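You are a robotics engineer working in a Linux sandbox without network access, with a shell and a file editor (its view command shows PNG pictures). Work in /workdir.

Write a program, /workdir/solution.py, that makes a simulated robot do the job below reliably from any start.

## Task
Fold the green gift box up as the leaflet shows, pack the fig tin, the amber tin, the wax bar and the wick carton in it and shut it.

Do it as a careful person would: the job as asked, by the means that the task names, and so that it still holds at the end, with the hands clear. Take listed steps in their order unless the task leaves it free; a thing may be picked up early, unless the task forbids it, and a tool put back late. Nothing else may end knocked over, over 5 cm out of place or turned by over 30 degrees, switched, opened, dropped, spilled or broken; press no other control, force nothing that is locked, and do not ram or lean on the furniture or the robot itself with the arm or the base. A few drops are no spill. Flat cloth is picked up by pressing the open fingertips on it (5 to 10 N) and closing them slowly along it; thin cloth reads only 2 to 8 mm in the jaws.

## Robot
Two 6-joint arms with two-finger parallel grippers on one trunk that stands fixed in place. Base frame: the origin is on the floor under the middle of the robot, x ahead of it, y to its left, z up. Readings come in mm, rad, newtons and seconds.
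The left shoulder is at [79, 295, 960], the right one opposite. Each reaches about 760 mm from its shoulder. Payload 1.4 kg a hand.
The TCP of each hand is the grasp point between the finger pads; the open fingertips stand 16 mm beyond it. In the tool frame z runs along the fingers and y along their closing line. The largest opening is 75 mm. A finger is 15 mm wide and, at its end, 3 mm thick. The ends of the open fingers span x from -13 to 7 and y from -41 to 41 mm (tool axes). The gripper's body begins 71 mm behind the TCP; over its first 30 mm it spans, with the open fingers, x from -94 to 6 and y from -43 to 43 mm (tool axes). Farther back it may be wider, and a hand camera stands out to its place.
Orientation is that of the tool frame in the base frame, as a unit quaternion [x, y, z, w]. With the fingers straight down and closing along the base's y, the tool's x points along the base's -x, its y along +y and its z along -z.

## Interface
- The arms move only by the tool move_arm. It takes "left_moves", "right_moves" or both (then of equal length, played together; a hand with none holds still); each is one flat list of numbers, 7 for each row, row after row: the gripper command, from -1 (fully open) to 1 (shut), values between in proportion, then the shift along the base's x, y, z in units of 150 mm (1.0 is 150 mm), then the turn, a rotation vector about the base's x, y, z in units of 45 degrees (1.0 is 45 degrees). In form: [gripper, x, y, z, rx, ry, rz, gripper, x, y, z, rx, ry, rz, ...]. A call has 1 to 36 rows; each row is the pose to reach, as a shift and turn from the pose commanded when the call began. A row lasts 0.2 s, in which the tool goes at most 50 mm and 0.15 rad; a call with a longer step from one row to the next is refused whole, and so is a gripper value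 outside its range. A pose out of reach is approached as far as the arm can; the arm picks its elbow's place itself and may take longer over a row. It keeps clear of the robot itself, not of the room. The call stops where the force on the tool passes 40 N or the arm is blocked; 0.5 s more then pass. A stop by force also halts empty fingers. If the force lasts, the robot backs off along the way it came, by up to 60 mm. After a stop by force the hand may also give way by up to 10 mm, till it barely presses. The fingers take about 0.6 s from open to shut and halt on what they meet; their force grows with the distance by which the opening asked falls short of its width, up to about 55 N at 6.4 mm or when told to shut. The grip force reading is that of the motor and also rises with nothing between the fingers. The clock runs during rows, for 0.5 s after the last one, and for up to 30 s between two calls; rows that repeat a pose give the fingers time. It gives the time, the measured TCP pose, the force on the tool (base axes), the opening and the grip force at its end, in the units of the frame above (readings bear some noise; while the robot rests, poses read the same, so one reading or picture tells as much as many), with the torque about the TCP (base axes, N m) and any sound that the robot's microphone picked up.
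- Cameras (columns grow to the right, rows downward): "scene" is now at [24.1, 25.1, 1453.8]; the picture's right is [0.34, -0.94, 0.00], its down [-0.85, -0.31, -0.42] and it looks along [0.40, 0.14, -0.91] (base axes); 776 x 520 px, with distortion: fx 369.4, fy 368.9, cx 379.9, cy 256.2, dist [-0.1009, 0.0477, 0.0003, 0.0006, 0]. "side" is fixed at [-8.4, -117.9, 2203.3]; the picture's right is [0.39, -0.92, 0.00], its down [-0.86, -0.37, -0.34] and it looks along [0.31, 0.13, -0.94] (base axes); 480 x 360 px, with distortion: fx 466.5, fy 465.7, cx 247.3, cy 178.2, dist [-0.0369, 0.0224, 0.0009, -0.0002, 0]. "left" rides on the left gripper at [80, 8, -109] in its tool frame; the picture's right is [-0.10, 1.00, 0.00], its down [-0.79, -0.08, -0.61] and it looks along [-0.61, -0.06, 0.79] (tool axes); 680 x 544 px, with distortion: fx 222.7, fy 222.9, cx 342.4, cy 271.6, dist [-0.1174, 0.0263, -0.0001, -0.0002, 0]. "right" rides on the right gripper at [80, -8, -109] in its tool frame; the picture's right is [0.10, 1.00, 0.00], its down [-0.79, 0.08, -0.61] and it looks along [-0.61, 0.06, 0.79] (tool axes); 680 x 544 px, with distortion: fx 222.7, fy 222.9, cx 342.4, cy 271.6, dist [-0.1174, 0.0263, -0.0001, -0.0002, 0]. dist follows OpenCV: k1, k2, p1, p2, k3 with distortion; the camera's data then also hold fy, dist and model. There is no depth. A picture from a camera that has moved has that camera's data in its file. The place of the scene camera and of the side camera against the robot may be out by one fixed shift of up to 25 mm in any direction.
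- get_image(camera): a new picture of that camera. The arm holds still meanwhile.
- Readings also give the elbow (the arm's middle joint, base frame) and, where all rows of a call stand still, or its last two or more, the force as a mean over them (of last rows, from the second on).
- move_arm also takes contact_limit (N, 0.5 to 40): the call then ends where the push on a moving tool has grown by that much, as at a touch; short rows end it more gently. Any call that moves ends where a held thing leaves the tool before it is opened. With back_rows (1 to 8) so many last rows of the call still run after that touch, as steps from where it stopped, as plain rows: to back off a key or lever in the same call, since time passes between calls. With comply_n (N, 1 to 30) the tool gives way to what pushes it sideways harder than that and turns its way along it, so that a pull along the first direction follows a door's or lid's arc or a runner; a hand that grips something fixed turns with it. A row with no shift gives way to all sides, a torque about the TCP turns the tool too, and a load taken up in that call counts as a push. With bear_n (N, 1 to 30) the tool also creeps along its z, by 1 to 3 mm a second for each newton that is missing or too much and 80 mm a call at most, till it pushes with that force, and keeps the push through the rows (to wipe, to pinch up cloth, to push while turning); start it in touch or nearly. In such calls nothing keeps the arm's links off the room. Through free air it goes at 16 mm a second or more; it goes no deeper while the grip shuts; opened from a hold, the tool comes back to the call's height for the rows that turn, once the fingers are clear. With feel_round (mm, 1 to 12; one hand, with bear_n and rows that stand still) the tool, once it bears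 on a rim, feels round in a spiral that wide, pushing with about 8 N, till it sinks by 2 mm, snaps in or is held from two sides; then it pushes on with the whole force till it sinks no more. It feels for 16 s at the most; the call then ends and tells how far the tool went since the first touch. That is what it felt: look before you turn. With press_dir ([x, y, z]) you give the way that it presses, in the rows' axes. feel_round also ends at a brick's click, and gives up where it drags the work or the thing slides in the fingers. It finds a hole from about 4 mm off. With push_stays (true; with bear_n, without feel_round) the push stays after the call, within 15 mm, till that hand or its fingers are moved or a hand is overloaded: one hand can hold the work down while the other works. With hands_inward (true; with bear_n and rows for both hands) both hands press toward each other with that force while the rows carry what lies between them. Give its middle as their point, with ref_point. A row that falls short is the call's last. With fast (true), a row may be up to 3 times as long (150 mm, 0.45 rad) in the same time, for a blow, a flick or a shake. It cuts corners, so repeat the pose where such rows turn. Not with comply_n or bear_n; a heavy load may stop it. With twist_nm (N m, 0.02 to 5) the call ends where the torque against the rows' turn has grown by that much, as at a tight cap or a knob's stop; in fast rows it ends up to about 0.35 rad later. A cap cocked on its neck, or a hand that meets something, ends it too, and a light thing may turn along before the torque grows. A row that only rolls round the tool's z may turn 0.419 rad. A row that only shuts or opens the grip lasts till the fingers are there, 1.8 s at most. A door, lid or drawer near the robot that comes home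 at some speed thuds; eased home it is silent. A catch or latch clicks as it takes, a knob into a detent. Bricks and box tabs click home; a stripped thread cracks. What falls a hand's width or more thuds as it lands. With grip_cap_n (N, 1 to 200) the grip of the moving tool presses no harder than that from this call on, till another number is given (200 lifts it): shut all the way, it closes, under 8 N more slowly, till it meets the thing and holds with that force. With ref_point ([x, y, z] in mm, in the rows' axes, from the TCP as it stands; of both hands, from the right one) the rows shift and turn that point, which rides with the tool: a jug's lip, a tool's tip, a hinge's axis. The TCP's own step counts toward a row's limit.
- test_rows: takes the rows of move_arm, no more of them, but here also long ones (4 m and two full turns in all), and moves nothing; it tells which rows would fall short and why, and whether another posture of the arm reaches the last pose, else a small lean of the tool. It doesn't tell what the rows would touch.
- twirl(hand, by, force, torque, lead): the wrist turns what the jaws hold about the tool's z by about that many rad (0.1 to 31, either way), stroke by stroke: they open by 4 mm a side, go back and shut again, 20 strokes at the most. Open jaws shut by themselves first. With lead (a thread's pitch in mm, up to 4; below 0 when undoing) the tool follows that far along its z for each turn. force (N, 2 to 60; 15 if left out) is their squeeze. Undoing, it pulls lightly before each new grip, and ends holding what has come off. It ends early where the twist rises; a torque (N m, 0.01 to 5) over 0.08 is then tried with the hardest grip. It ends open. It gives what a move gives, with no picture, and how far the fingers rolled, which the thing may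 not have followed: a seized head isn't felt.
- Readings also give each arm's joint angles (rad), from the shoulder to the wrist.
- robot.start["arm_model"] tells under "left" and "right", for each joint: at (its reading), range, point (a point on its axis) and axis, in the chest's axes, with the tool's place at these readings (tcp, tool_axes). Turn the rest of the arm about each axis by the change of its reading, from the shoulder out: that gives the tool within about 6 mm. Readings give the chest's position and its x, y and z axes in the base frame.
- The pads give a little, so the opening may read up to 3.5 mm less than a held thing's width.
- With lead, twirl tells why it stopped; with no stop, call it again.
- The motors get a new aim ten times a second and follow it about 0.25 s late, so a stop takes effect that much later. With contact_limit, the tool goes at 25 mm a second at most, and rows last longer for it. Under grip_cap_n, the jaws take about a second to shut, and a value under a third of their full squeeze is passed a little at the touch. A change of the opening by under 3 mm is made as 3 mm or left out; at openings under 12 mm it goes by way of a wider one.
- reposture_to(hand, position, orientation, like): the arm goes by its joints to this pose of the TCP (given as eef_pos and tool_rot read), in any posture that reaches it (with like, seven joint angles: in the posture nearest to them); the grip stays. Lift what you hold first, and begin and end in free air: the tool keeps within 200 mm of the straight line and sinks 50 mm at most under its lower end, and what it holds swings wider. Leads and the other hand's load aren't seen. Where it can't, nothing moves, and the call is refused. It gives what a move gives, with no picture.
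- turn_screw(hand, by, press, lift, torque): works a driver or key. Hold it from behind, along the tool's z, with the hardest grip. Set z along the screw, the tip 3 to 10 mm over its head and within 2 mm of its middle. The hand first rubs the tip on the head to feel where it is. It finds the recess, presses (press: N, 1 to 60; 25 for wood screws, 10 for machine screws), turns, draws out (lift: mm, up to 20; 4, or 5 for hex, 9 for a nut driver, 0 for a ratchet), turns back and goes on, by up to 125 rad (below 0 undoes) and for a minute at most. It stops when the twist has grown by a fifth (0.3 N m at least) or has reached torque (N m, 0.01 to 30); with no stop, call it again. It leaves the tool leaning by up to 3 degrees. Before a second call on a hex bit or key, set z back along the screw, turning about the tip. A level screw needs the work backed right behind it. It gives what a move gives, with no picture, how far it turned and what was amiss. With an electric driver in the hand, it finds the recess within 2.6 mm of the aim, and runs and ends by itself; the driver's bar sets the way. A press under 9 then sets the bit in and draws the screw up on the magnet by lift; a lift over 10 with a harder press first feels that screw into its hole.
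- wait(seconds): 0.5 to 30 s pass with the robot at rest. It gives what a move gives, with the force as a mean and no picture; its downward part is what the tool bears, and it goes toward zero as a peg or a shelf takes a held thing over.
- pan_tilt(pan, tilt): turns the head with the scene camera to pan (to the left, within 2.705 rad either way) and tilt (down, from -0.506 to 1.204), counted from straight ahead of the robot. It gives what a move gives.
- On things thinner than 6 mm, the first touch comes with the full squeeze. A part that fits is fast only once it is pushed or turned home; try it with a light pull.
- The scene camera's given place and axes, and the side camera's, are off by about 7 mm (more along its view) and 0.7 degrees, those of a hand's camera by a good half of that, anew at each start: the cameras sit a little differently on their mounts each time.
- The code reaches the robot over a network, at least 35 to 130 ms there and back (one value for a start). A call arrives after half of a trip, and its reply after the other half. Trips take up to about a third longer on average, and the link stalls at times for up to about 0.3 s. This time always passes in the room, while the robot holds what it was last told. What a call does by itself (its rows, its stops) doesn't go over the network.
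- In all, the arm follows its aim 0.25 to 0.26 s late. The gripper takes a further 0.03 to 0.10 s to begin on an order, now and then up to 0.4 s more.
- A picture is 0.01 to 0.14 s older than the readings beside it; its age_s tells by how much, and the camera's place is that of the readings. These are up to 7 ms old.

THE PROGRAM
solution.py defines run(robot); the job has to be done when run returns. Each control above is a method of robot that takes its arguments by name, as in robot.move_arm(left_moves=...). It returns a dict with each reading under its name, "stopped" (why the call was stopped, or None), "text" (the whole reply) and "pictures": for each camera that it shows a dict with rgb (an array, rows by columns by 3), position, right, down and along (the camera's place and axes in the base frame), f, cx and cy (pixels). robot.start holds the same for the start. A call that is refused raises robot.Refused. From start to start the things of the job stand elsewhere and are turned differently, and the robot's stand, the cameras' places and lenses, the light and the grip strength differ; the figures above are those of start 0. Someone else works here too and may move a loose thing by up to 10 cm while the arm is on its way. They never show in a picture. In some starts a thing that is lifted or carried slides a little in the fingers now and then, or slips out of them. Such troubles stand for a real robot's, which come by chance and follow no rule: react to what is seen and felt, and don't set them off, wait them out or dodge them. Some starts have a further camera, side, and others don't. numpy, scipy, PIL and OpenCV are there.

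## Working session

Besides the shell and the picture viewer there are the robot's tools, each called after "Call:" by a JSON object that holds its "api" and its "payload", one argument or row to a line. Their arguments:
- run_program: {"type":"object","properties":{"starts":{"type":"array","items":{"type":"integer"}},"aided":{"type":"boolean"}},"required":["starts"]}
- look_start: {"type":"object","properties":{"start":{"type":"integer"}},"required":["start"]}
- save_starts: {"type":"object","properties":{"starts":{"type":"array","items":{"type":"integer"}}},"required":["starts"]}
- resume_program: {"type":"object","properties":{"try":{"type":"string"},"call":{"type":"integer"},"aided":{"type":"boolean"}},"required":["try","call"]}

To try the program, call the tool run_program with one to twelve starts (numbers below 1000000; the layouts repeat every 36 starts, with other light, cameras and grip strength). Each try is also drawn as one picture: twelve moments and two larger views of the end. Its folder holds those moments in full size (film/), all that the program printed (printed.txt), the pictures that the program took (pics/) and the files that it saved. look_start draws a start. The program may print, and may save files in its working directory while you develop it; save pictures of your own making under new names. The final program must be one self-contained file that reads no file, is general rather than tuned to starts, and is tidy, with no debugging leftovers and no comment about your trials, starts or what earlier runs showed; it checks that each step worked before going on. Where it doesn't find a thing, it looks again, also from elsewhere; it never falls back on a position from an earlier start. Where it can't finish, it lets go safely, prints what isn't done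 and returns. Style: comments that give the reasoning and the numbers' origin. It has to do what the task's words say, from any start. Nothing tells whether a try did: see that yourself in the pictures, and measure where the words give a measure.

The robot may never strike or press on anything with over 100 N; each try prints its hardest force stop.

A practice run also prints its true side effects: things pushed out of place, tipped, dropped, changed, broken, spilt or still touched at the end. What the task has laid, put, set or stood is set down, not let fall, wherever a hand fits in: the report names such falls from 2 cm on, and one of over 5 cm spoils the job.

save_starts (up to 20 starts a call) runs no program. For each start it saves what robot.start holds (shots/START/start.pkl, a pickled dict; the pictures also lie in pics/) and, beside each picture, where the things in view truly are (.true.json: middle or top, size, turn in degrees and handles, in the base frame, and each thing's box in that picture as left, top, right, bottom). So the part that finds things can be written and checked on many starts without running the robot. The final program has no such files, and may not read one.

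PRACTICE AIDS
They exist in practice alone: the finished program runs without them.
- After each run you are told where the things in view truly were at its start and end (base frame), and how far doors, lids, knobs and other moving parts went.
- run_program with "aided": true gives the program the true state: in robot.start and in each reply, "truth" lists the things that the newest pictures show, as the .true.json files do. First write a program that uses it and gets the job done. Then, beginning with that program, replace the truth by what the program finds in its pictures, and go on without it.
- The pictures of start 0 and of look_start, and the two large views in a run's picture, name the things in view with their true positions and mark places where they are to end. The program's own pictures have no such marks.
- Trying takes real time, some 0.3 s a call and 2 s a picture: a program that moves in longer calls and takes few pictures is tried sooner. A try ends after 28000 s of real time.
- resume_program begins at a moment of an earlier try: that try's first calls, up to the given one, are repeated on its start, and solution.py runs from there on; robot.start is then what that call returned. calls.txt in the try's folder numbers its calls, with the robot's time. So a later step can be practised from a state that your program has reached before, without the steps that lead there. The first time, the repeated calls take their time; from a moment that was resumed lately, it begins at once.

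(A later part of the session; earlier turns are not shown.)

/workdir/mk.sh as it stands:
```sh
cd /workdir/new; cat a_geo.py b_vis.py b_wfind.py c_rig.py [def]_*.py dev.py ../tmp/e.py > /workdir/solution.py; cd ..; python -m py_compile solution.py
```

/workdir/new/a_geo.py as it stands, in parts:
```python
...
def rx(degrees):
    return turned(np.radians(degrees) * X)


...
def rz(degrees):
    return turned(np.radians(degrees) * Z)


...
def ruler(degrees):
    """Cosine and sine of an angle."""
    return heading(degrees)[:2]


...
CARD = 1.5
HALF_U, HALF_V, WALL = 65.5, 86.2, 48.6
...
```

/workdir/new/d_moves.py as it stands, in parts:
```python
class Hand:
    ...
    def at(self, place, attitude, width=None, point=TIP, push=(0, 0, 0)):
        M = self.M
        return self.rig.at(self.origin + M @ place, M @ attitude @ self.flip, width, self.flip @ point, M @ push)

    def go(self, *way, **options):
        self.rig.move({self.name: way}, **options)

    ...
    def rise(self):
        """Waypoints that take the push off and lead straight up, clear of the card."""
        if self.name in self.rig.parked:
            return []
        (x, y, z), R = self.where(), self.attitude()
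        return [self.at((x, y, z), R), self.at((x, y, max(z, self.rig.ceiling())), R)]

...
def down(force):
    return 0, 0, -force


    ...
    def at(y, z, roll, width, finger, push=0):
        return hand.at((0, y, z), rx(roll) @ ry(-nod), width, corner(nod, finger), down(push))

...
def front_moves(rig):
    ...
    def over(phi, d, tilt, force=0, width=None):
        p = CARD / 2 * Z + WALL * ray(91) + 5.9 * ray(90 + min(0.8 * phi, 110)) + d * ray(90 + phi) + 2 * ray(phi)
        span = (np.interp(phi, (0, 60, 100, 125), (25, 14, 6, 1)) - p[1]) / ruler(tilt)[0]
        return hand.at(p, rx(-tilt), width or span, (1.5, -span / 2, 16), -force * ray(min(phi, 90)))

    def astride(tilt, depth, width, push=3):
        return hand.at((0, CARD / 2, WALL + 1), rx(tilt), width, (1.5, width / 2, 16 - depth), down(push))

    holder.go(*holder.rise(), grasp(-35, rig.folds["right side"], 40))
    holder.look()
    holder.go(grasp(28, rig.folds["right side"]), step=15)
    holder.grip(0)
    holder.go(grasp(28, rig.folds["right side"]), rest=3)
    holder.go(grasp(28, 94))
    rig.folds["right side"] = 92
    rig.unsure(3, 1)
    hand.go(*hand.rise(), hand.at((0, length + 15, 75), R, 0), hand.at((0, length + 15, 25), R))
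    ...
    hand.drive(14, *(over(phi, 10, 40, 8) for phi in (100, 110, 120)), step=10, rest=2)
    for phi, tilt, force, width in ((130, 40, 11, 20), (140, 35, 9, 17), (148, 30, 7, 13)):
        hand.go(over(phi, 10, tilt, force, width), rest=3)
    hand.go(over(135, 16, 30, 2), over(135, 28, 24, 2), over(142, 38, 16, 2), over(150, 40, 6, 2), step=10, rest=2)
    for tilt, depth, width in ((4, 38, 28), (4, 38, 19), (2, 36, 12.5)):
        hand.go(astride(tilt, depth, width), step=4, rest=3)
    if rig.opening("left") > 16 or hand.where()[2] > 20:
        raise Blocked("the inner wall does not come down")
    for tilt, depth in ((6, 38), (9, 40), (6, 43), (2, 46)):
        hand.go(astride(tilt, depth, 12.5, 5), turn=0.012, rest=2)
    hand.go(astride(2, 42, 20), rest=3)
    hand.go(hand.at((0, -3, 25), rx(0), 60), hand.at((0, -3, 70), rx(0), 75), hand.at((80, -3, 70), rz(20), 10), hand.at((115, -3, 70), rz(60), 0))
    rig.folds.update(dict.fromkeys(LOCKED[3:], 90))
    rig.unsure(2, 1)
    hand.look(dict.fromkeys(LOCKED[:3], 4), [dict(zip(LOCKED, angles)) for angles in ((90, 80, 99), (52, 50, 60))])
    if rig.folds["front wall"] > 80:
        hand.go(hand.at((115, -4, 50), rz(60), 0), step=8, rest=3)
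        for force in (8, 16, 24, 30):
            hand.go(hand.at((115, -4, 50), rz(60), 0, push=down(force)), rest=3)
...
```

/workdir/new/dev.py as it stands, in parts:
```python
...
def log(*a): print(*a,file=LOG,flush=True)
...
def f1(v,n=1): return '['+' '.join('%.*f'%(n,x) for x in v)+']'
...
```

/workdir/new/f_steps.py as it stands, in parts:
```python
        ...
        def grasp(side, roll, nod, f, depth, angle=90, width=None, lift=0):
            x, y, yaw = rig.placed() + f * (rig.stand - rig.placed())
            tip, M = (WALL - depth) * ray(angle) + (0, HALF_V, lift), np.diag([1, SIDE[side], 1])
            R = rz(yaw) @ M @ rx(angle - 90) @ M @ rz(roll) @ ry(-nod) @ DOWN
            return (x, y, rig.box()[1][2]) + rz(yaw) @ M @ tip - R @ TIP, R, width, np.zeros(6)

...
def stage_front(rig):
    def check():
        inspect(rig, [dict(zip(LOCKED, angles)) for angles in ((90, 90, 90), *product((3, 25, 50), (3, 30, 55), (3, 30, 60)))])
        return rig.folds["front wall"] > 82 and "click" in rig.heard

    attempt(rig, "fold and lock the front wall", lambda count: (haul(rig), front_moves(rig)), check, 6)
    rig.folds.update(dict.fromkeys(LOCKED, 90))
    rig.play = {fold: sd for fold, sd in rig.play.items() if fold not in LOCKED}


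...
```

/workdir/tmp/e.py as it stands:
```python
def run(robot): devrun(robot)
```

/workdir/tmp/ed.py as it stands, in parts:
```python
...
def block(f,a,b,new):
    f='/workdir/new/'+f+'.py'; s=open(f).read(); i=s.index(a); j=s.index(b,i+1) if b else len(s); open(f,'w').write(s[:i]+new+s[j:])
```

```bash
cd /workdir; f(){ awk "/TRY fold and lock the front wall $2/,/=> fold and lock/" runs/103_start$1/log.txt | sed 's/ w0.0 g[34].//; s/^ \. //' | grep -v " r \[" | grep -v STOP | cut -c1-112; }; echo 3; f 3 0 | tail -34; echo 4b; f 4 1 | head -14
```

```text
3
168  l [-89 -60 27] is [-88 -63 29] F [-5 -2 -1]  fw=54 iw=1 wt=20
169  l [-84 -60 33] is [-82 -63 33] F [-3 0 -4]  fw=63
170  l [-78 -60 35] is [-79 -63 33] F [-3 -0 -3]  fw=66
171  l [-71 -60 36] is [-70 -62 35] F [-4 -1 -2]  fw=81
172  l [-67 -60 36] is [-66 -63 36] F [-4 -1 1]  fw=88
173  l [-67 -60 36] is [-67 -63 35] F [-2 -3 1]  
174  l [-69 -60 60] is [-68 -59 60] F [-0 1 -1]  fw=85
175  l [-79 -60 65] is [-74 -63 66] F [0 -1 -2] w33.6 g0  wt=23
176  l [-74 -60 60] is [-71 -60 61] F [-2 0 3] w38.8 g0  fw=87
177  l [-70 -60 55] is [-70 -61 56] F [-2 -0 3] w41.6 g0  fw=89 wt=25
178  l [-68 -60 50] is [-67 -61 52] F [-2 1 3] w41.6 g0  iw=4 wt=29
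179  l [-66 -60 47] is [-64 -61 50] F [-3 -0 5] w38.0 g0  iw=6 wt=36
180  l [-63 -60 44] is [-62 -61 47] F [-3 -1 7] w38.0 g1  iw=8 wt=44
181  l [-61 -60 41] is [-61 -61 43] F [-2 -0 8] w35.2 g2  wt=57
182  l [-60 -60 41] is [-59 -60 44] F [-3 0 5] w30.0 g1  iw=10 wt=67
183  l [-59 -60 39] is [-58 -61 42] F [-4 -1 11] w27.2 g2  iw=15 wt=70
184  l [-58 -60 38] is [-57 -61 41] F [-4 -1 12] w24.4 g2  iw=20 wt=72
185  l [-58 -60 36] is [-57 -61 40] F [-6 -1 16] w21.2 g10  iw=30
187  l [-59 -60 36] is [-59 -61 39] F [-2 -1 6] w16.0 g5  wt=97
188  l [-59 -60 36] is [-59 -60 39] F [-2 -0 6] w14.0 g12  iw=39 wt=100
189  l [-52 -60 12] is [-50 -60 13] F [-2 -1 4] w29.2 g1  iw=49 lfe=90
190  l [-55 -60 11] is [-54 -61 9] F [-2 -3 3] w28.0 g1  iw=58
192  l [-59 -60 11] is [-60 -60 7] F [2 2 0] w20.0 g0  iw=92 wt=77 BOX[380 22 741 -86 0]
194  l [-61 -60 13] is [-62 -60 7] F [3 2 -2] w12.4 g2  iw=103 wt=72
195  l [-64 -60 11] is [-62 -62 7] F [-4 -3 3] w13.2 g6  
196  l [-66 -60 9] is [-64 -61 7] F [-4 -3 3] w12.8 g2  iw=107
198  l [-65 -60 6] is [-64 -60 3] F [2 0 1] w12.0 g0  wt=70
199  l [-62 -60 3] is [-64 -60 3] F [3 3 4] w12.0 g0  
200  l [-58 -60 7] is [-62 -63 4] F [-2 -1 -1] w20.0 g0  
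201  l [-62 55 70] is [-68 51 68] F [-1 -3 1] ['the right forearm leant on something, up to 5 N'] fw=52 iw=62 lf
   look 202 l  153/188 [4 -9 -3] box [380 19] -88 off [-3 -6 -2] -1.3 tilt 1 iw=65(62) fw=54(52) wt=54(53) 
203  l [-206 -16 117] is [-207 -16 116] F [1 2 -2]  
   look 207 s  377/405  box [380 19] -88 off [-2 -5 -1] -1.3 iw=59(62) fw=49(52) wt=56(53) 
  => fold and lock the front wall False | rfe=90 iw=62 lfe=88 ls=88 fw=52 wt=53 lbe=92 rs=86 rbe=92
4b
TRY fold and lock the front wall 1 call 203
   look 205 r  189/237 [0 -1 -0] box [382 19] -88 off [1 -1 -2] -0.8 wt=90(72) iw=90(104) OFF
209  l [-181 -60 25] is [-182 -59 25] F [0 0 2]  
210  l [-177 -60 7] is [-178 -60 6] F [-1 -1 1]  
   look 211 l  277/306 [-2 -1 -0] box [384 17] -89 off [2 -5 -4] -0.5 tilt 1 wt=90(72) iw=90(104) OFF
212  l [-140 -60 5] is [-139 -63 3] F [-1 -2 2]  
   look 213 l  226/262 [0 2 0] box [383 18] -88 off [1 -3 -2] -0.9 fw=90(52) wt=89(54) iw=90(62) OFF
214  l [-71 -60 32] is [-72 -59 33] F [-1 -2 2] w64.7 g0  fw=54 lfe=94 wt=57
215  l [-43 -60 50] is [-43 -59 50] F [-3 -1 0] w64.7 g1  fw=84
216  l [-60 -60 41] is [-61 -59 33] F [3 1 5] w30.0 g2  fw=81 iw=66 lfe=89 wt=59
217  l [-59 -60 39] is [-60 -59 35] F [-0 -0 1] w27.7 g4  iw=73 wt=54
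219  l [-58 -60 38] is [-60 -60 34] F [0 0 1] w23.8 g5  fw=84 iw=93 wt=42
220  l [-58 -60 36] is [-61 -61 31] F [0 2 11] w21.3 g8  fw=86 iw=98 wt=46
221  l [-59 -60 36] is [-60 -60 31] F [-0 1 4] w19.0 g15  iw=101 wt=47
```

```bash
cd /workdir; grep -h "SAVED turn" runs/103_start[0-5]/log.txt | tr '\n' ' '; cat > tmp/p1.py <<'E'
import sys; sys.path.insert(0,'tmp'); from ed import *
block('d_moves','    def astride(tilt','    holder.go(*holder.rise(), grasp(-35','''    def astride(tilt, depth, width, push=3, twist=0):
        return hand.at((0, CARD / 2, WALL + 1), rz(twist) @ rx(tilt), width, (1.5, width / 2, 16 - depth), down(push))

''')
block('d_moves','    for tilt, depth in ((6, 38), (9, 40)','    hand.go(astride(2, 42, 20)','''    for tilt, depth, twist in ((6, 38, 0), (9, 39, 0), (9, 40, 4), (9, 41, 8), (9, 42, 12), (9, 43, 16), (9, 44, 8), (6, 45, 0), (2, 46, 0)):
        hand.go(astride(tilt, depth, 12.5, 5, twist), turn=0.012, rest=2)
''')
sub('dev',"        if b:\n            c=np.r_","""        if now.get('fw',0)>80 and now.get('iw',0)>80 and now.get('bw',0)<5:
            a=np.cumsum([now[k] for k in ('fw','wt','iw')]); tip=(-65.5,.75)+sum(l*ruler(x)*(-1,1) for l,x in zip((48.6,5.9,48),a)); out=['TIP',f1(tip),f1([now[k] for k in ('fw','wt','iw')])]
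        if b:
            c=np.r_""")
E
python tmp/p1.py; echo "def run(robot): devrun(robot,('103_start4','turn'),'front')" > tmp/e.py; sed -i 's/front_moves(rig)), check, 6)/front_moves(rig)), check, 1)/' new/f_steps.py; sh mk.sh
cat > F <<'E'
#!/bin/sh
# F run [tail] [head] [try]
awk "/TRY fold and lock the front wall ${4:-0}/,/=> fold and lock/" $(ls -d runs/${1}* | tail -1)/log.txt | sed 's/ w0.0 g[34].//; s/^ \. //' | grep -v " r \[" | grep -v STOP | grep -v SOUND | cut -c1-125 | tail -${2:-24} | head -${3:-30}
E
```

```text
SAVED turn at call 161 SAVED turn at call 132 SAVED turn at call 152 SAVED turn at call 143 SAVED turn at call 143 
```

```bash
cd /workdir && ls && wc -l new/* && cat tmp/e.py && cat mk.sh && cat F
```

```text
D
F
L
S
T
__pycache__
mk.sh
new
old1
pics
runs
shots
solution.py
src
start0
tmp
  250 new/a_geo.py
  221 new/b_vis.py
  159 new/b_wfind.py
  309 new/c_rig.py
  398 new/d_moves.py
  110 new/dev.py
  109 new/e_plan.py
  524 new/f_steps.py
 2080 total
def run(robot): devrun(robot,('103_start4','turn'),'front')
cd /workdir/new; cat a_geo.py b_vis.py b_wfind.py c_rig.py [def]_*.py dev.py ../tmp/e.py > /workdir/solution.py; cd ..; python -m py_compile solution.py
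#!/bin/sh
# F run [tail] [head] [try]
awk "/TRY fold and lock the front wall ${4:-0}/,/=> fold and lock/" $(ls -d runs/${1}* | tail -1)/log.txt | sed 's/ w0.0 g[34].//; s/^ \. //' | grep -v " r \[" | grep -v STOP | grep -v SOUND | cut -c1-125 | tail -${2:-24} | head -${3:-30}
```

```bash
cd /workdir && cat new/d_moves*
```

```text
class Hand:
    """One hand of the rig, with a frame of its own on the box: x ahead of the robot, y outward to the
    hand's side, z up. So one description of a way serves both hands and all flaps."""

    def __init__(self, rig, name, turn=0, origin=(0, 0), outward=0):
        self.rig, self.name, self.flip = rig, name, np.diag([1.0, outward or SIDE[name], 1])
        self.M = rz(turn) @ self.flip
        self.origin = self.M @ (*origin, 0)

    def at(self, place, attitude, width=None, point=TIP, push=(0, 0, 0)):
        M = self.M
        return self.rig.at(self.origin + M @ place, M @ attitude @ self.flip, width, self.flip @ point, M @ push)

    def go(self, *way, **options):
        self.rig.move({self.name: way}, **options)

    def drive(self, most, *way, **options):
        return self.rig.drive(self.name, way, most, **options)

    def where(self, point=TIP):
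        return (self.rig.where(self.name, self.flip @ point) - self.origin) @ self.M

    def attitude(self):
        return self.M.T @ self.rig.attitude(self.name) @ self.flip

    def look(self, *how):
        return self.rig.look(self.name, *how)

    def grip(self, width):
        """The next move starts with this order to the fingers."""
        p, R, _, wrench = self.rig.aim[self.name]
        self.rig.aim[self.name] = p, R, width, wrench

    def rise(self):
        """Waypoints that take the push off and lead straight up, clear of the card."""
        if self.name in self.rig.parked:
            return []
        (x, y, z), R = self.where(), self.attitude()
        return [self.at((x, y, z), R), self.at((x, y, max(z, self.rig.ceiling())), R)]

    def park(self):
        self.rig.park(self.name)


def down(force):
    return 0, 0, -force


def ray(degrees):
    """In a crease's frame: the direction of its flap when that is folded by an angle."""
    return rx(degrees) @ Y


def corner(nod, y=0):
    """The part of a fingertip that meets the table when the hand leans forward by nod."""
    return 1.5 + 4.5 * np.clip(nod / 10, -1, 1), y, 16


def near(name, angle, span):
    """Guesses for a look: a fold at angles 10 degrees apart."""
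    return [{name: a} for a in np.arange(max(0, angle - span), angle + span + 1, 10)]


# ---------------------------------------------------------------- sides and ears

def hold(hand, x, y, tilt=20, nod=0, force=14):
    """Pins the card to the table with the shut fingers."""
    R, tip = rx(-tilt) @ ry(-nod), corner(nod)
    hand.go(*hand.rise(), hand.at((x, y, 75), R, 0, tip), hand.at((x, y, 14), R, 0, tip))
    hand.go(hand.at((x, y, 0), R, 0, tip), hand.at((x, y, 0), R, 0, tip, down(force)), step=8)


def at_side(rig, side, name, turn):
    """A hand in the frame of a side's crease; it faces the lid, or with a turn of 180 the front."""
    return Hand(rig, name, turn, (0, HALF_V), -SIDE[side] if turn else SIDE[side])


def pry(rig, side, name, turn=0, nod=0, force=24, cap=12, tilt=26):
    hand = at_side(rig, side, name, turn)

    def at(y, z, roll, width, finger, push=0):
        return hand.at((0, y, z), rx(roll) @ ry(-nod), width, corner(nod, finger), down(push))

    rig.park(OTHER[name])
    hand.go(*hand.rise(), at(WALL + 6, 75, -2, 75, 37.5))
    hand.go(at(WALL + 6, 10, -2, 75, 37.5), step=15)
    hand.look()
    y = WALL - 34.3
    hand.go(at(y + 1, 0, -2, 75, 0), at(y + 1, 0, -2, 75, 0, 7),
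            *(at(y, 0, -2, w, 0, f) for w, f in ((70, 7), (65, 7), (65, 7), (65, force))), step=8, rest=0)
    hand.grip(0)
    y -= 32.5
    hand.go(*(at(y, 0, roll, 0, -31.5, force) for roll in (3, tilt)), rest=3, grip_cap_n=cap)
    hand.grip(75)
    hand.go(at(y, 0, tilt, 75, -31.5), at(y, 50, 10, 75, -31.5), grip_cap_n=200)
    rig.unsure(2, 1)
    rig.folds[side + " side"] = 10
    hand.park()


def sweep(rig, side, name, turn=0, nod=0, pin=0):
    """The hand of that name stands a side up, while the other pins the card at u = pin."""
    hand, holder, fold = at_side(rig, side, name, turn), Hand(rig, OTHER[name], -rig.placed()[2]), side + " side"
    R, tip = rx(-38) @ ry(-nod), corner(nod)

    def arc(angle, radius, point, normal=0, radial=0):
        return hand.at(radius * ray(angle), R, 0, point, rx(angle) @ (0, -radial, normal))

    hold(holder, *((pin, -15 * SIDE[side], 0) @ holder.M)[:2], nod=nod)
    hand.go(*hand.rise(), hand.at((0, WALL + 15, 75), R, 0, tip), hand.at((0, WALL + 15, 25), R, 0, tip))
    hand.go(hand.at((0, WALL + 11, 7), R, 0, tip), step=15)
    hand.look({fold: 6})
    start = rig.folds[fold]
    if start < 5:
        raise Blocked(f"the {fold} lies too flat for a finger to get under it")
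    if start < 45:
        y = WALL - 2 - 24 * ruler(start)[1]
        hand.go(hand.at((0, WALL + 7, 1), R, 0, tip), hand.at((0, y, 1), R, 0, tip), hand.at((0, y, 1), R, 0, tip, (0, -3, 0)), step=5)
        hand.go(*(arc(a, WALL, (tip[0], -4.5, 6), 4, 2.5) for a in np.arange(start + 3, 56, 8)), step=8)
    else:
        hand.go(arc(25, WALL - 10, (tip[0], -3, 16)), arc(45, WALL - 10, (tip[0], -3, 16)), step=10)
    hand.go(*(arc(a, WALL - 10, (tip[0], -3, 16), 4) for a in (65, 80, 95, 110)), step=10)
    hand.drive(12, *(arc(a, WALL - 10, (tip[0], -3, 16), 4) for a in (125, 140, 152, 160, 160, 160)), step=10, rest=2)
    hand.go(*(arc(a, WALL - 10, tip) for a in np.linspace(150, 45, 6)), step=15)
    rig.folds.update({fold: 88, side + " front ear": -33, side + " back ear": -33})
    rig.play.update({side + " front ear": 4, side + " back ear": 4})


def side_moves(rig, side, prying=None, sweeping=None):
    if rig.folds[side + " side"] < 6:
        pry(rig, side, *prying or [side])
    sweep(rig, side, *sweeping or [side])


def ear_moves(rig, side, end, peak=165):
    """end is -1 for the front ear and 1 for the back ear."""
    hand, holder = Hand(rig, side), Hand(rig, OTHER[side])
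    start = min(rig.folds[side + (" front ear" if end < 0 else " back ear")], 40)

    def arc(angle, off=4, force=0):
        tilt = np.interp(angle, (0, 90, 150), (25, 15, 5))
        R = lean(-70, tilt, -120) if end < 0 else lean(-90, tilt)
        c, s = ruler(angle)
        normal = np.array([end * s, c, 0])
        return np.array([end * (62.7 + 42 * c), 87 - 42 * s, 22]) + off * normal, R, 0, TIP, -force * normal

    hold(holder, *((92, 10, 15, 10) if end < 0 else (-62, 10, 15)))
    (u, v, z), R = arc(start, 20)[:2]
    hand.go(*hand.rise(), hand.at((u, v, 80), R, 0), hand.at((u, v, z), R), step=20)
    hand.go(*(hand.at(*arc(a, 4, 2.5)) for a in np.linspace(start + 10, peak, 16)), step=10, rest=5)
    hand.go(*(hand.at(*arc(a, 8)) for a in range(peak, 49, -20)), step=15)


# ---------------------------------------------------------------- front and back wall

FACE, END = (1.5, -4.5, 6), (1.5, -3, 16)   # where the inner side of a shut fingertip meets a flap


def front_moves(rig):
    hand, holder = Hand(rig, "left", 90, (-60, HALF_U)), Hand(rig, "right")
    R, length, wall = rx(-38), 100.3, dict.fromkeys(LOCKED[:3], 6)

    def arc(angle, radius, point, normal=0, radial=0, width=0):
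        return hand.at(radius * ray(angle), R, width, np.add(point, (0, width / 2, 0)), rx(angle) @ (0, -radial, normal))

    def grasp(depth, angle, width=None, pitch=0, push=0):
        p = (WALL - depth) * ray(angle) + (25 - 240, HALF_V, 0)
        return holder.at(ry(pitch) @ p + (240, 0, 0), ry(pitch) @ rx(angle - 90) @ rz(180) @ ry(-35), width, push=down(push))

    def over(phi, d, tilt, force=0, width=None):
        p = CARD / 2 * Z + WALL * ray(91) + 5.9 * ray(90 + min(0.8 * phi, 110)) + d * ray(90 + phi) + 2 * ray(phi)
        span = (np.interp(phi, (0, 60, 100, 125), (25, 14, 6, 1)) - p[1]) / ruler(tilt)[0]
        return hand.at(p, rx(-tilt), width or span, (1.5, -span / 2, 16), -force * ray(min(phi, 90)))

    def astride(tilt, depth, width, push=3, twist=0):
        return hand.at((0, CARD / 2, WALL + 1), rz(twist) @ rx(tilt), width, (1.5, width / 2, 16 - depth), down(push))

    holder.go(*holder.rise(), grasp(-35, rig.folds["right side"], 40))
    holder.look()
    holder.go(grasp(28, rig.folds["right side"]), step=15)
    holder.grip(0)
    holder.go(grasp(28, rig.folds["right side"]), rest=3)
    holder.go(grasp(28, 94))
    rig.folds["right side"] = 92
    rig.unsure(3, 1)
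    hand.go(*hand.rise(), hand.at((0, length + 15, 75), R, 0), hand.at((0, length + 15, 25), R))
    hand.go(hand.at((0, length + 11, 7), R), step=15)
    hand.look()
    if rig.folds["front wall"] < 15:
        holder.go(grasp(28, 94, pitch=6), step=10)
        hand.go(hand.at((0, length - 20, 4), R), step=8)
        rig.folds.update({"front wall": 12, "wall top": 5, "inner wall": 5})
    rig.move({"right": [grasp(28, 94), grasp(28, 94, push=12)], "left": [hand.at((0, length - 26, 5), R, push=(0, -1, -1))]}, step=8)
    rig.unsure(3, 1)
    hand.look(wall)
    if rig.folds["wall top"] + rig.folds["inner wall"] < 50 or rig.folds["front wall"] < 30:
        hand.drive(8, *(hand.at((0, y, 3), R, push=(0, -3, 0)) for y in (62, 52, 42)), step=6)
        hand.go(*(arc(a, 46, FACE, 4, 2) for a in (28, 38, 48, 56)), step=8)
        hand.drive(8, *(arc(a, 38, END, 4) for a in (65, 75, 85, 91, 91)), step=8, rest=2)
        hand.go(hand.at((0, 4, 60), rx(-45), 0, push=(0, -3, 0)), step=10)
        hand.drive(14, *(over(phi, max(10, 22 - phi / 5), 45, 5 + phi / 25) for phi in (0, 15, 30, 45, 60, 75, 90)), step=10, rest=2)
    else:
        hand.go(arc(20, 60, END, width=65), arc(25, 32, END, width=65), step=10)
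        hand.go(*(arc(a, 32, END, 3, width=65) for a in (45, 60, 75, 88)), step=8, rest=2)
    hand.drive(14, *(over(phi, 10, 40, 8) for phi in (100, 110, 120)), step=10, rest=2)
    for phi, tilt, force, width in ((130, 40, 11, 20), (140, 35, 9, 17), (148, 30, 7, 13)):
        hand.go(over(phi, 10, tilt, force, width), rest=3)
    hand.go(over(135, 16, 30, 2), over(135, 28, 24, 2), over(142, 38, 16, 2), over(150, 40, 6, 2), step=10, rest=2)
    for tilt, depth, width in ((4, 38, 28), (4, 38, 19), (2, 36, 12.5)):
        hand.go(astride(tilt, depth, width), step=4, rest=3)
    if rig.opening("left") > 16 or hand.where()[2] > 20:
        raise Blocked("the inner wall does not come down")
    for tilt, depth, twist in ((6, 38, 0), (9, 39, 0), (9, 40, 4), (9, 41, 8), (9, 42, 12), (9, 43, 16), (9, 44, 8), (6, 45, 0), (2, 46, 0)):
        hand.go(astride(tilt, depth, 12.5, 5, twist), turn=0.012, rest=2)
    hand.go(astride(2, 42, 20), rest=3)
    hand.go(hand.at((0, -3, 25), rx(0), 60), hand.at((0, -3, 70), rx(0), 75), hand.at((80, -3, 70), rz(20), 10), hand.at((115, -3, 70), rz(60), 0))
    rig.folds.update(dict.fromkeys(LOCKED[3:], 90))
    rig.unsure(2, 1)
    hand.look(dict.fromkeys(LOCKED[:3], 4), [dict(zip(LOCKED, angles)) for angles in ((90, 80, 99), (52, 50, 60))])
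    if rig.folds["front wall"] > 80:
        hand.go(hand.at((115, -4, 50), rz(60), 0), step=8, rest=3)
        for force in (8, 16, 24, 30):
            hand.go(hand.at((115, -4, 50), rz(60), 0, push=down(force)), rest=3)
        hand.go(hand.at((115, -4, 50), rz(60)), hand.at((115, -4, 90), rz(60)))
    hand.park()
    holder.go(grasp(28, 90))
    holder.grip(40)
    holder.go(grasp(28, 90), grasp(28, 90), grasp(-35, 90), step=15)


LOCKED = ["front wall", "wall top", "inner wall", "left side", "right side", "left front ear", "right front ear"]


def clamp(rig):
    """The left hand takes the finished front wall, which is stiff enough to hold the box by, and
    slides the box to its stand."""
    holder = Hand(rig, "left", 90, (0, HALF_U))
    if not rig.clamped:
        holder.go(*holder.rise(), holder.at((0, -3, 80), rx(0), 36))
        holder.look()
        holder.go(holder.at((0, -3, 22), rx(0)), step=15)
        holder.grip(0)
        holder.go(holder.at((0, -3, 22), rx(0)), rest=3)
        rig.clamped = True
    if not rig.at_stand(6, 2):
        way = []
        for pose in np.linspace(rig.placed(), rig.stand, 5)[1:]:
            rig.place(pose)
            way.append(holder.at((0, -3, 22), rx(0)))
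        holder.go(*way, step=15, turn=0.08, rest=3)
        rig.unsure(3, 2)
        rig.look("scene")
    return holder


def unclamp(rig, park=True):
    if rig.clamped:
        holder, rig.clamped = Hand(rig, "left", 90, (0, HALF_U)), False
        holder.grip(24)
        holder.go(holder.at((0, -3, 22), rx(0)), rest=3)
        holder.go(holder.at((0, -3, 58), rx(0)), holder.at((0, 40, 80), rx(-15)), step=20)
        if park:
            holder.park()
        rig.unsure(2, 1)


def back_moves(rig):
    holder, hand = clamp(rig), Hand(rig, "right", 90, (0, HALF_U))
    R, length = rx(-42), 211.8

    def arc(angle, radius, point, normal=0):
        return hand.at(radius * ray(angle), R, 0, point, normal * ray(angle + 90))

    def pitch(angle, push=0):
        return holder.at(rx(-angle) @ (0, -3, 22), rx(-angle), push=down(push))

    hand.go(*hand.rise(), hand.at((0, length + 20, 75), R, 0), hand.at((0, length + 15, 12), R))
    hand.look()
    holder.go(pitch(8), rest=3)
    hand.go(hand.at((0, length - 14, 5), R), step=8)
    holder.go(pitch(0), pitch(0, 6))
    hand.go(*(arc(a, r, FACE) for a, r in ((8, 210), (16, 211), (24, 212), (32, 212), (40, 212), (48, 212))), step=15)
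    hand.go(*(arc(a, 202, END, 1) for a in (56, 64, 72, 80, 88, 93)), step=15, rest=3)
    hand.go(*(arc(a, r, TIP) for a, r in ((80, 202), (70, 202), (60, 202), (45, 205), (42, 245))), step=20)
    rig.folds["back wall"] = 32


# ---------------------------------------------------------------- wings, flap and lid

# For each flap of the lid: where its crease is taken and how that lies, in the frame of the lid's
# crease; the box's turn and the hand's nod at which the right arm reaches it.
LID_FOLDS = {"left wing": ((82.1, 78, 0), -90, -122, 44), "right wing": ((-82.1, 78, 0), 90, -48, -25), "flap": ((-10, 123.2, 0), 0, -88, 20)}


def on_lid(rig, name, up, place, attitude, width, point, push=(0, 0, 0)):
    """A waypoint in the frame of a crease on the lid; up is 1 with the lid as it rests, 0 with it pressed flat."""
    crease, turn = LID_FOLDS[name][:2]
    wall = up * rig.folds["back wall"]
    L = rx(wall + up * rig.folds["lid"])
    C = L @ rz(turn)
    return Hand(rig, "right", 90, (0, HALF_U)).at(CARD / 2 * Z + WALL * ray(wall) + L @ crease + C @ place, C @ attitude, width, point, C @ push)


def bend_moves(rig, name):
    hand, nod = Hand(rig, "right"), LID_FOLDS[name][3]
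    peak, low = (108, 0.4) if name == "flap" else (115, 1)

    def at(place, roll, width, up=1.0):
        return on_lid(rig, name, up, place, rx(roll - 90) @ ry(-nod), width, corner(nod))

    def pinch(angle):
        return at(17 * ray(angle), angle, 0, np.interp(angle, (40, peak), (1, low)))

    clamp(rig)
    hand.go(*hand.rise(), at((0, 58, 12), 40, 40))
    hand.look()
    hand.go(at((0, 17, 0), 40, 40), step=20)
    hand.grip(0)
    hand.go(pinch(40), rest=3)
    hand.go(*(pinch(angle) for angle in (65, 85, peak)), rest=3)
    hand.go(pinch(85), pinch(60))
    hand.grip(30)
    hand.go(pinch(60), pinch(60), at(65 * ray(60), 60, 30))
    hand.look({"back wall": 6, name: 6}, near(name, 40, 40))


def flatten_moves(rig, name):
    hand, (nod, flip) = Hand(rig, "right"), (0, 1) if name == "left wing" else (-20, -1)

    def squeeze(y, z, push=18, up=0.0, lift=0, inward=0):
        w = np.hypot(y + 47, z)
        R = rx(np.degrees(np.arctan2(z, y + 47))) @ ry(-nod) @ rz(90 - 90 * flip)
        return on_lid(rig, name, up, (0, -47, lift), R, w, corner(flip * nod, -flip * w / 2), (0, -inward, -push))

    hand.go(*hand.rise(), squeeze(28, 0, 0, 0.5, 90))
    hand.look({name: 5})
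    hand.go(*(squeeze(28, 0, 0, up) for up in (1, 0.5, 0.1)), step=15)
    hand.go(squeeze(28, 2, 0), squeeze(28, 2), step=6)
    for y, z, force in ((17, 10, 0), (8, 22, 2), (-4, 27, 4), (-17, 22, 5), (-23, 13, 5), (-23, 3, 3), (-23, -2, 2)):
        hand.go(squeeze(y, z, inward=force), step=5, turn=0.07)
    hand.go(squeeze(-22, 13), squeeze(-15, 22), squeeze(-2, 27), squeeze(10, 15), squeeze(10, 0, 0, 0.3, 10), squeeze(10, 0, 0, 0.5, 70), step=15)
    rig.unsure(3, 2)
    hand.look({"back wall": 10, name: 6}, near(name, 80, 30))


def shut_moves(rig):
    hand, other = (Hand(rig, name, 90, (0, HALF_U), -1) for name in ("right", "left"))
    hinge, heel, span = (-10, 0, WALL + CARD / 2), (-10, 0.8, 38), 66

    def lift(angle, radius, depth, force=0.0):
        return hand.at((-10, 0, 0) + radius * ray(angle), rx(-42) @ ry(-10), 0, (1.5, 0, 16 - depth), force * ray(angle + 90))

    def push(angle, radius=59, width=span, force=1.0):
        return hand.at(hinge + radius * ray(angle) + 0.8 * ray(angle - 90), rx(-40) @ ry(-10), width, corner(10, -width / 2), force * ray(angle + 90))

    def rock(tilt, forward, force):
        return hand.at(heel + span * ray(180 - tilt), rx(-tilt) @ ry(-10), span, corner(10, -span / 2), (0, -forward, -force))

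    def finger(y, z, force=0):
        return other.at((0, y, z), rx(55), 0, push=(0, force, 0))

    def tuck(lid, flap, depth, force=0):
        _, y, z = hinge + 123.2 * ray(lid) + depth * ray(lid + flap) + 0.8 * ray(lid + flap - 90)
        return finger(y, max(z, 59), force)

    rest = rig.folds["back wall"]
    clamp(rig)
    hand.go(*hand.rise(), hand.at((0, 240, 130), rx(-42) @ ry(-10), 0))
    hand.look()
    hand.go(lift(rest - 6, 200, 14), lift(rest - 6, 172, 14))
    hand.go(*(lift(a, 172, 14) for a in np.arange(min(rest, 49), 50, 8)), step=15)
    hand.go(*(lift(a, 150, 0, 0.5) for a in (58, 66, 74, 82, 88)), step=15, rest=2)
    rig.folds["back wall"] = 80
    unclamp(rig, False)
    other.go(finger(-165, 62))
    other.look({"back wall": 8, "lid": 6})
    other.go(finger(-150, 46), finger(-133, 36), step=10)
    hand.go(push(92, 95, 0), push(96, 80, 33), push(100), step=8, rest=2)
    for angles in ((110, 120), (130, 138), (144, 149)):
        hand.go(*map(push, angles), step=6, rest=2)
    rig.folds.update({"back wall": 89, "lid": 61})
    other.go(finger(-170, 62), finger(-172, 115), tuck(150, 20, 40))
    other.look({"back wall": 2, "lid": 6, "flap": 6})
    lid = np.clip(rig.folds["back wall"] + rig.folds["lid"], 144, 157) + 2
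    for flap, force in ((50, 0), (70, 1), (90, 3), (112, 4)):
        rig.move({"left": [tuck(lid, flap, 29, force)], "right": [rock(40, 0.7 * force, 1)]}, step=6, rest=2)
    for share in (0.25, 0.5, 0.75, 1):
        rig.move({"left": [tuck(lid + share * (167 - lid), 112 - 4 * share, 29, 4)], "right": [rock(40 - 18 * share, 2, 2)]}, step=4, rest=2)
    rig.move({"left": [finger(-128, 66), finger(-165, 90)], "right": [rock(22, 0, 2)]}, step=8)
    for tilt, force in ((16, 3), (10, 4), (9, 8)):
        hand.go(rock(tilt, 1, force), step=4, rest=3)
    hand.go(rock(10, 0, 0), hand.at((-10, 10, 60), rx(-15) @ ry(-10), span, corner(10, span / 2)), step=8)
    rig.folds.update(SHUT)


SHUT = dict.fromkeys(FOLDS, 90)
```

Call:
{"api": "resume_program", "payload": {
  "try": "103_start4",
  "call": 143,
  "aided": true
}}

```text
start 4: the program ran to its end; ended at 430 s after 75 calls; force stops 0; side effects: none; picture: runs/104_start4/film.png
truly, at the start (base frame, mm): green gift box middle [315.0, -25.0, 741.0], turned -67.0 degrees; fig tin middle [580.0, -297.0, 749.0], turned -171.0 degrees; green gift box inside top [316.0, -25.0, 742.0], turned -67.0 degrees; amber tin middle [396.0, -219.0, 749.0], turned -125.0 degrees; wax bar middle [302.0, 232.0, 749.0], turned 153.0 degrees; wick carton middle [486.0, 304.0, 749.0], turned 164.0 degrees; green gift box left back ear middle [355.0, 111.0, 741.0], turned to 0.0 degrees (shut 90.0, open 0.0); green gift box left side middle [272.0, 77.0, 741.0], turned to 0.0 degrees (shut 90.0, open 0.0); green gift box left lid wing middle [441.0, 136.0, 741.0], turned to 0.0 degrees (shut 90.0, open 0.0); green gift box back wall middle [398.0, 9.0, 741.0], turned to -0.0 degrees (shut 90.0, open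 0.0); green gift box left front ear middle [188.0, 41.0, 741.0], turned to -0.0 degrees (shut 90.0, open 0.0); green gift box lid middle [477.0, 42.0, 741.0], turned to -0.0 degrees (shut 90.0, open 0.0); green gift box front wall middle [232.0, -60.0, 741.0], turned to -0.0 degrees (shut 90.0, open 0.0); green gift box wall top middle [207.0, -70.0, 741.0], turned to -0.0 degrees (shut 90.0, open 0.0); green gift box inner wall middle [182.0, -80.0, 741.0], turned to -0.0 degrees (shut 90.0, open 0.0); green gift box right back ear middle [440.0, -93.0, 741.0], turned to 0.0 degrees (shut 90.0, open 0.0)
truly, at the end (base frame, mm): green gift box middle [383.0, 20.0, 741.0], turned -178.0 degrees; fig tin middle [580.0, -297.0, 749.0], turned -171.0 degrees; green gift box inside top [383.0, 18.0, 743.0], turned -178.0 degrees; amber tin middle [317.0, -315.0, 749.0], turned 130.0 degrees; wax bar middle [238.0, 224.0, 749.0], turned -105.0 degrees; wick carton middle [486.0, 304.0, 749.0], turned 164.0 degrees; green gift box lid flap middle [394.0, -237.0, 741.0], turned to 0.0 degrees (shut 90.0, open 0.0); green gift box lid middle [391.0, -156.0, 741.0], turned to -0.0 degrees (shut 90.0, open 0.0); green gift box right lid wing middle [291.0, -163.0, 741.0], turned to 0.5 degrees (shut 90.0, open 0.0); green gift box wall top middle [381.0, 83.0, 790.0], turned to 91.7 degrees (shut 90.0, open 0.0); green gift box front wall middle [381.0, 85.0, 766.0], turned to 89.4 degrees (shut 90.0, open 0.0); green gift box inner wall middle [381.0, 79.0, 766.0], turned to 87.5 degrees (shut 90.0, open 0.0); green gift box right front ear middle [324.0, 80.0, 765.0], turned to 89.6 degrees (shut 90.0, open 0.0); green gift box left front ear middle [438.0, 85.0, 765.0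], turned to 89.6 degrees (shut 90.0, open 0.0); green gift box left lid wing middle [491.0, -154.0, 742.0], turned to 0.9 degrees (shut 90.0, open 0.0); green gift box back wall middle [387.0, -70.0, 741.0], turned to 0.0 degrees (shut 90.0, open 0.0)
truly, parts that move: green gift box left back ear turns from 90 (shut) to 0 (open) degrees: 0 at the start, -75.1 to 172 on the way, 91.7 at the end; green gift box left side turns from 90 (shut) to 0 (open) degrees: 0 at the start, 0 to 160.8 on the way, 90.3 at the end; green gift box left lid wing turns from 90 (shut) to 0 (open) degrees: 0 at the start, 0 to 0.9 on the way, 0.9 at the end; green gift box back wall turns from 90 (shut) to 0 (open) degrees: -0 at the start, -0.4 to 1.7 on the way, 0 at the end; green gift box left front ear turns from 90 (shut) to 0 (open) degrees: -0 at the start, -75.1 to 172 on the way, 89.6 at the end; green gift box lid turns from 90 (shut) to 0 (open) degrees: -0 at the start, -0 to 1.4 on the way, -0 at the end; green gift box front wall turns from 90 (shut) to 0 (open) degrees: -0 at the start, -0 to 90.6 on the way, 89.4 at the end; green gift box wall top turns from 90 (shut) to 0 (open) degrees: -0 at the start, -0 to 100.2 on the way, 91.7 at the end
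```

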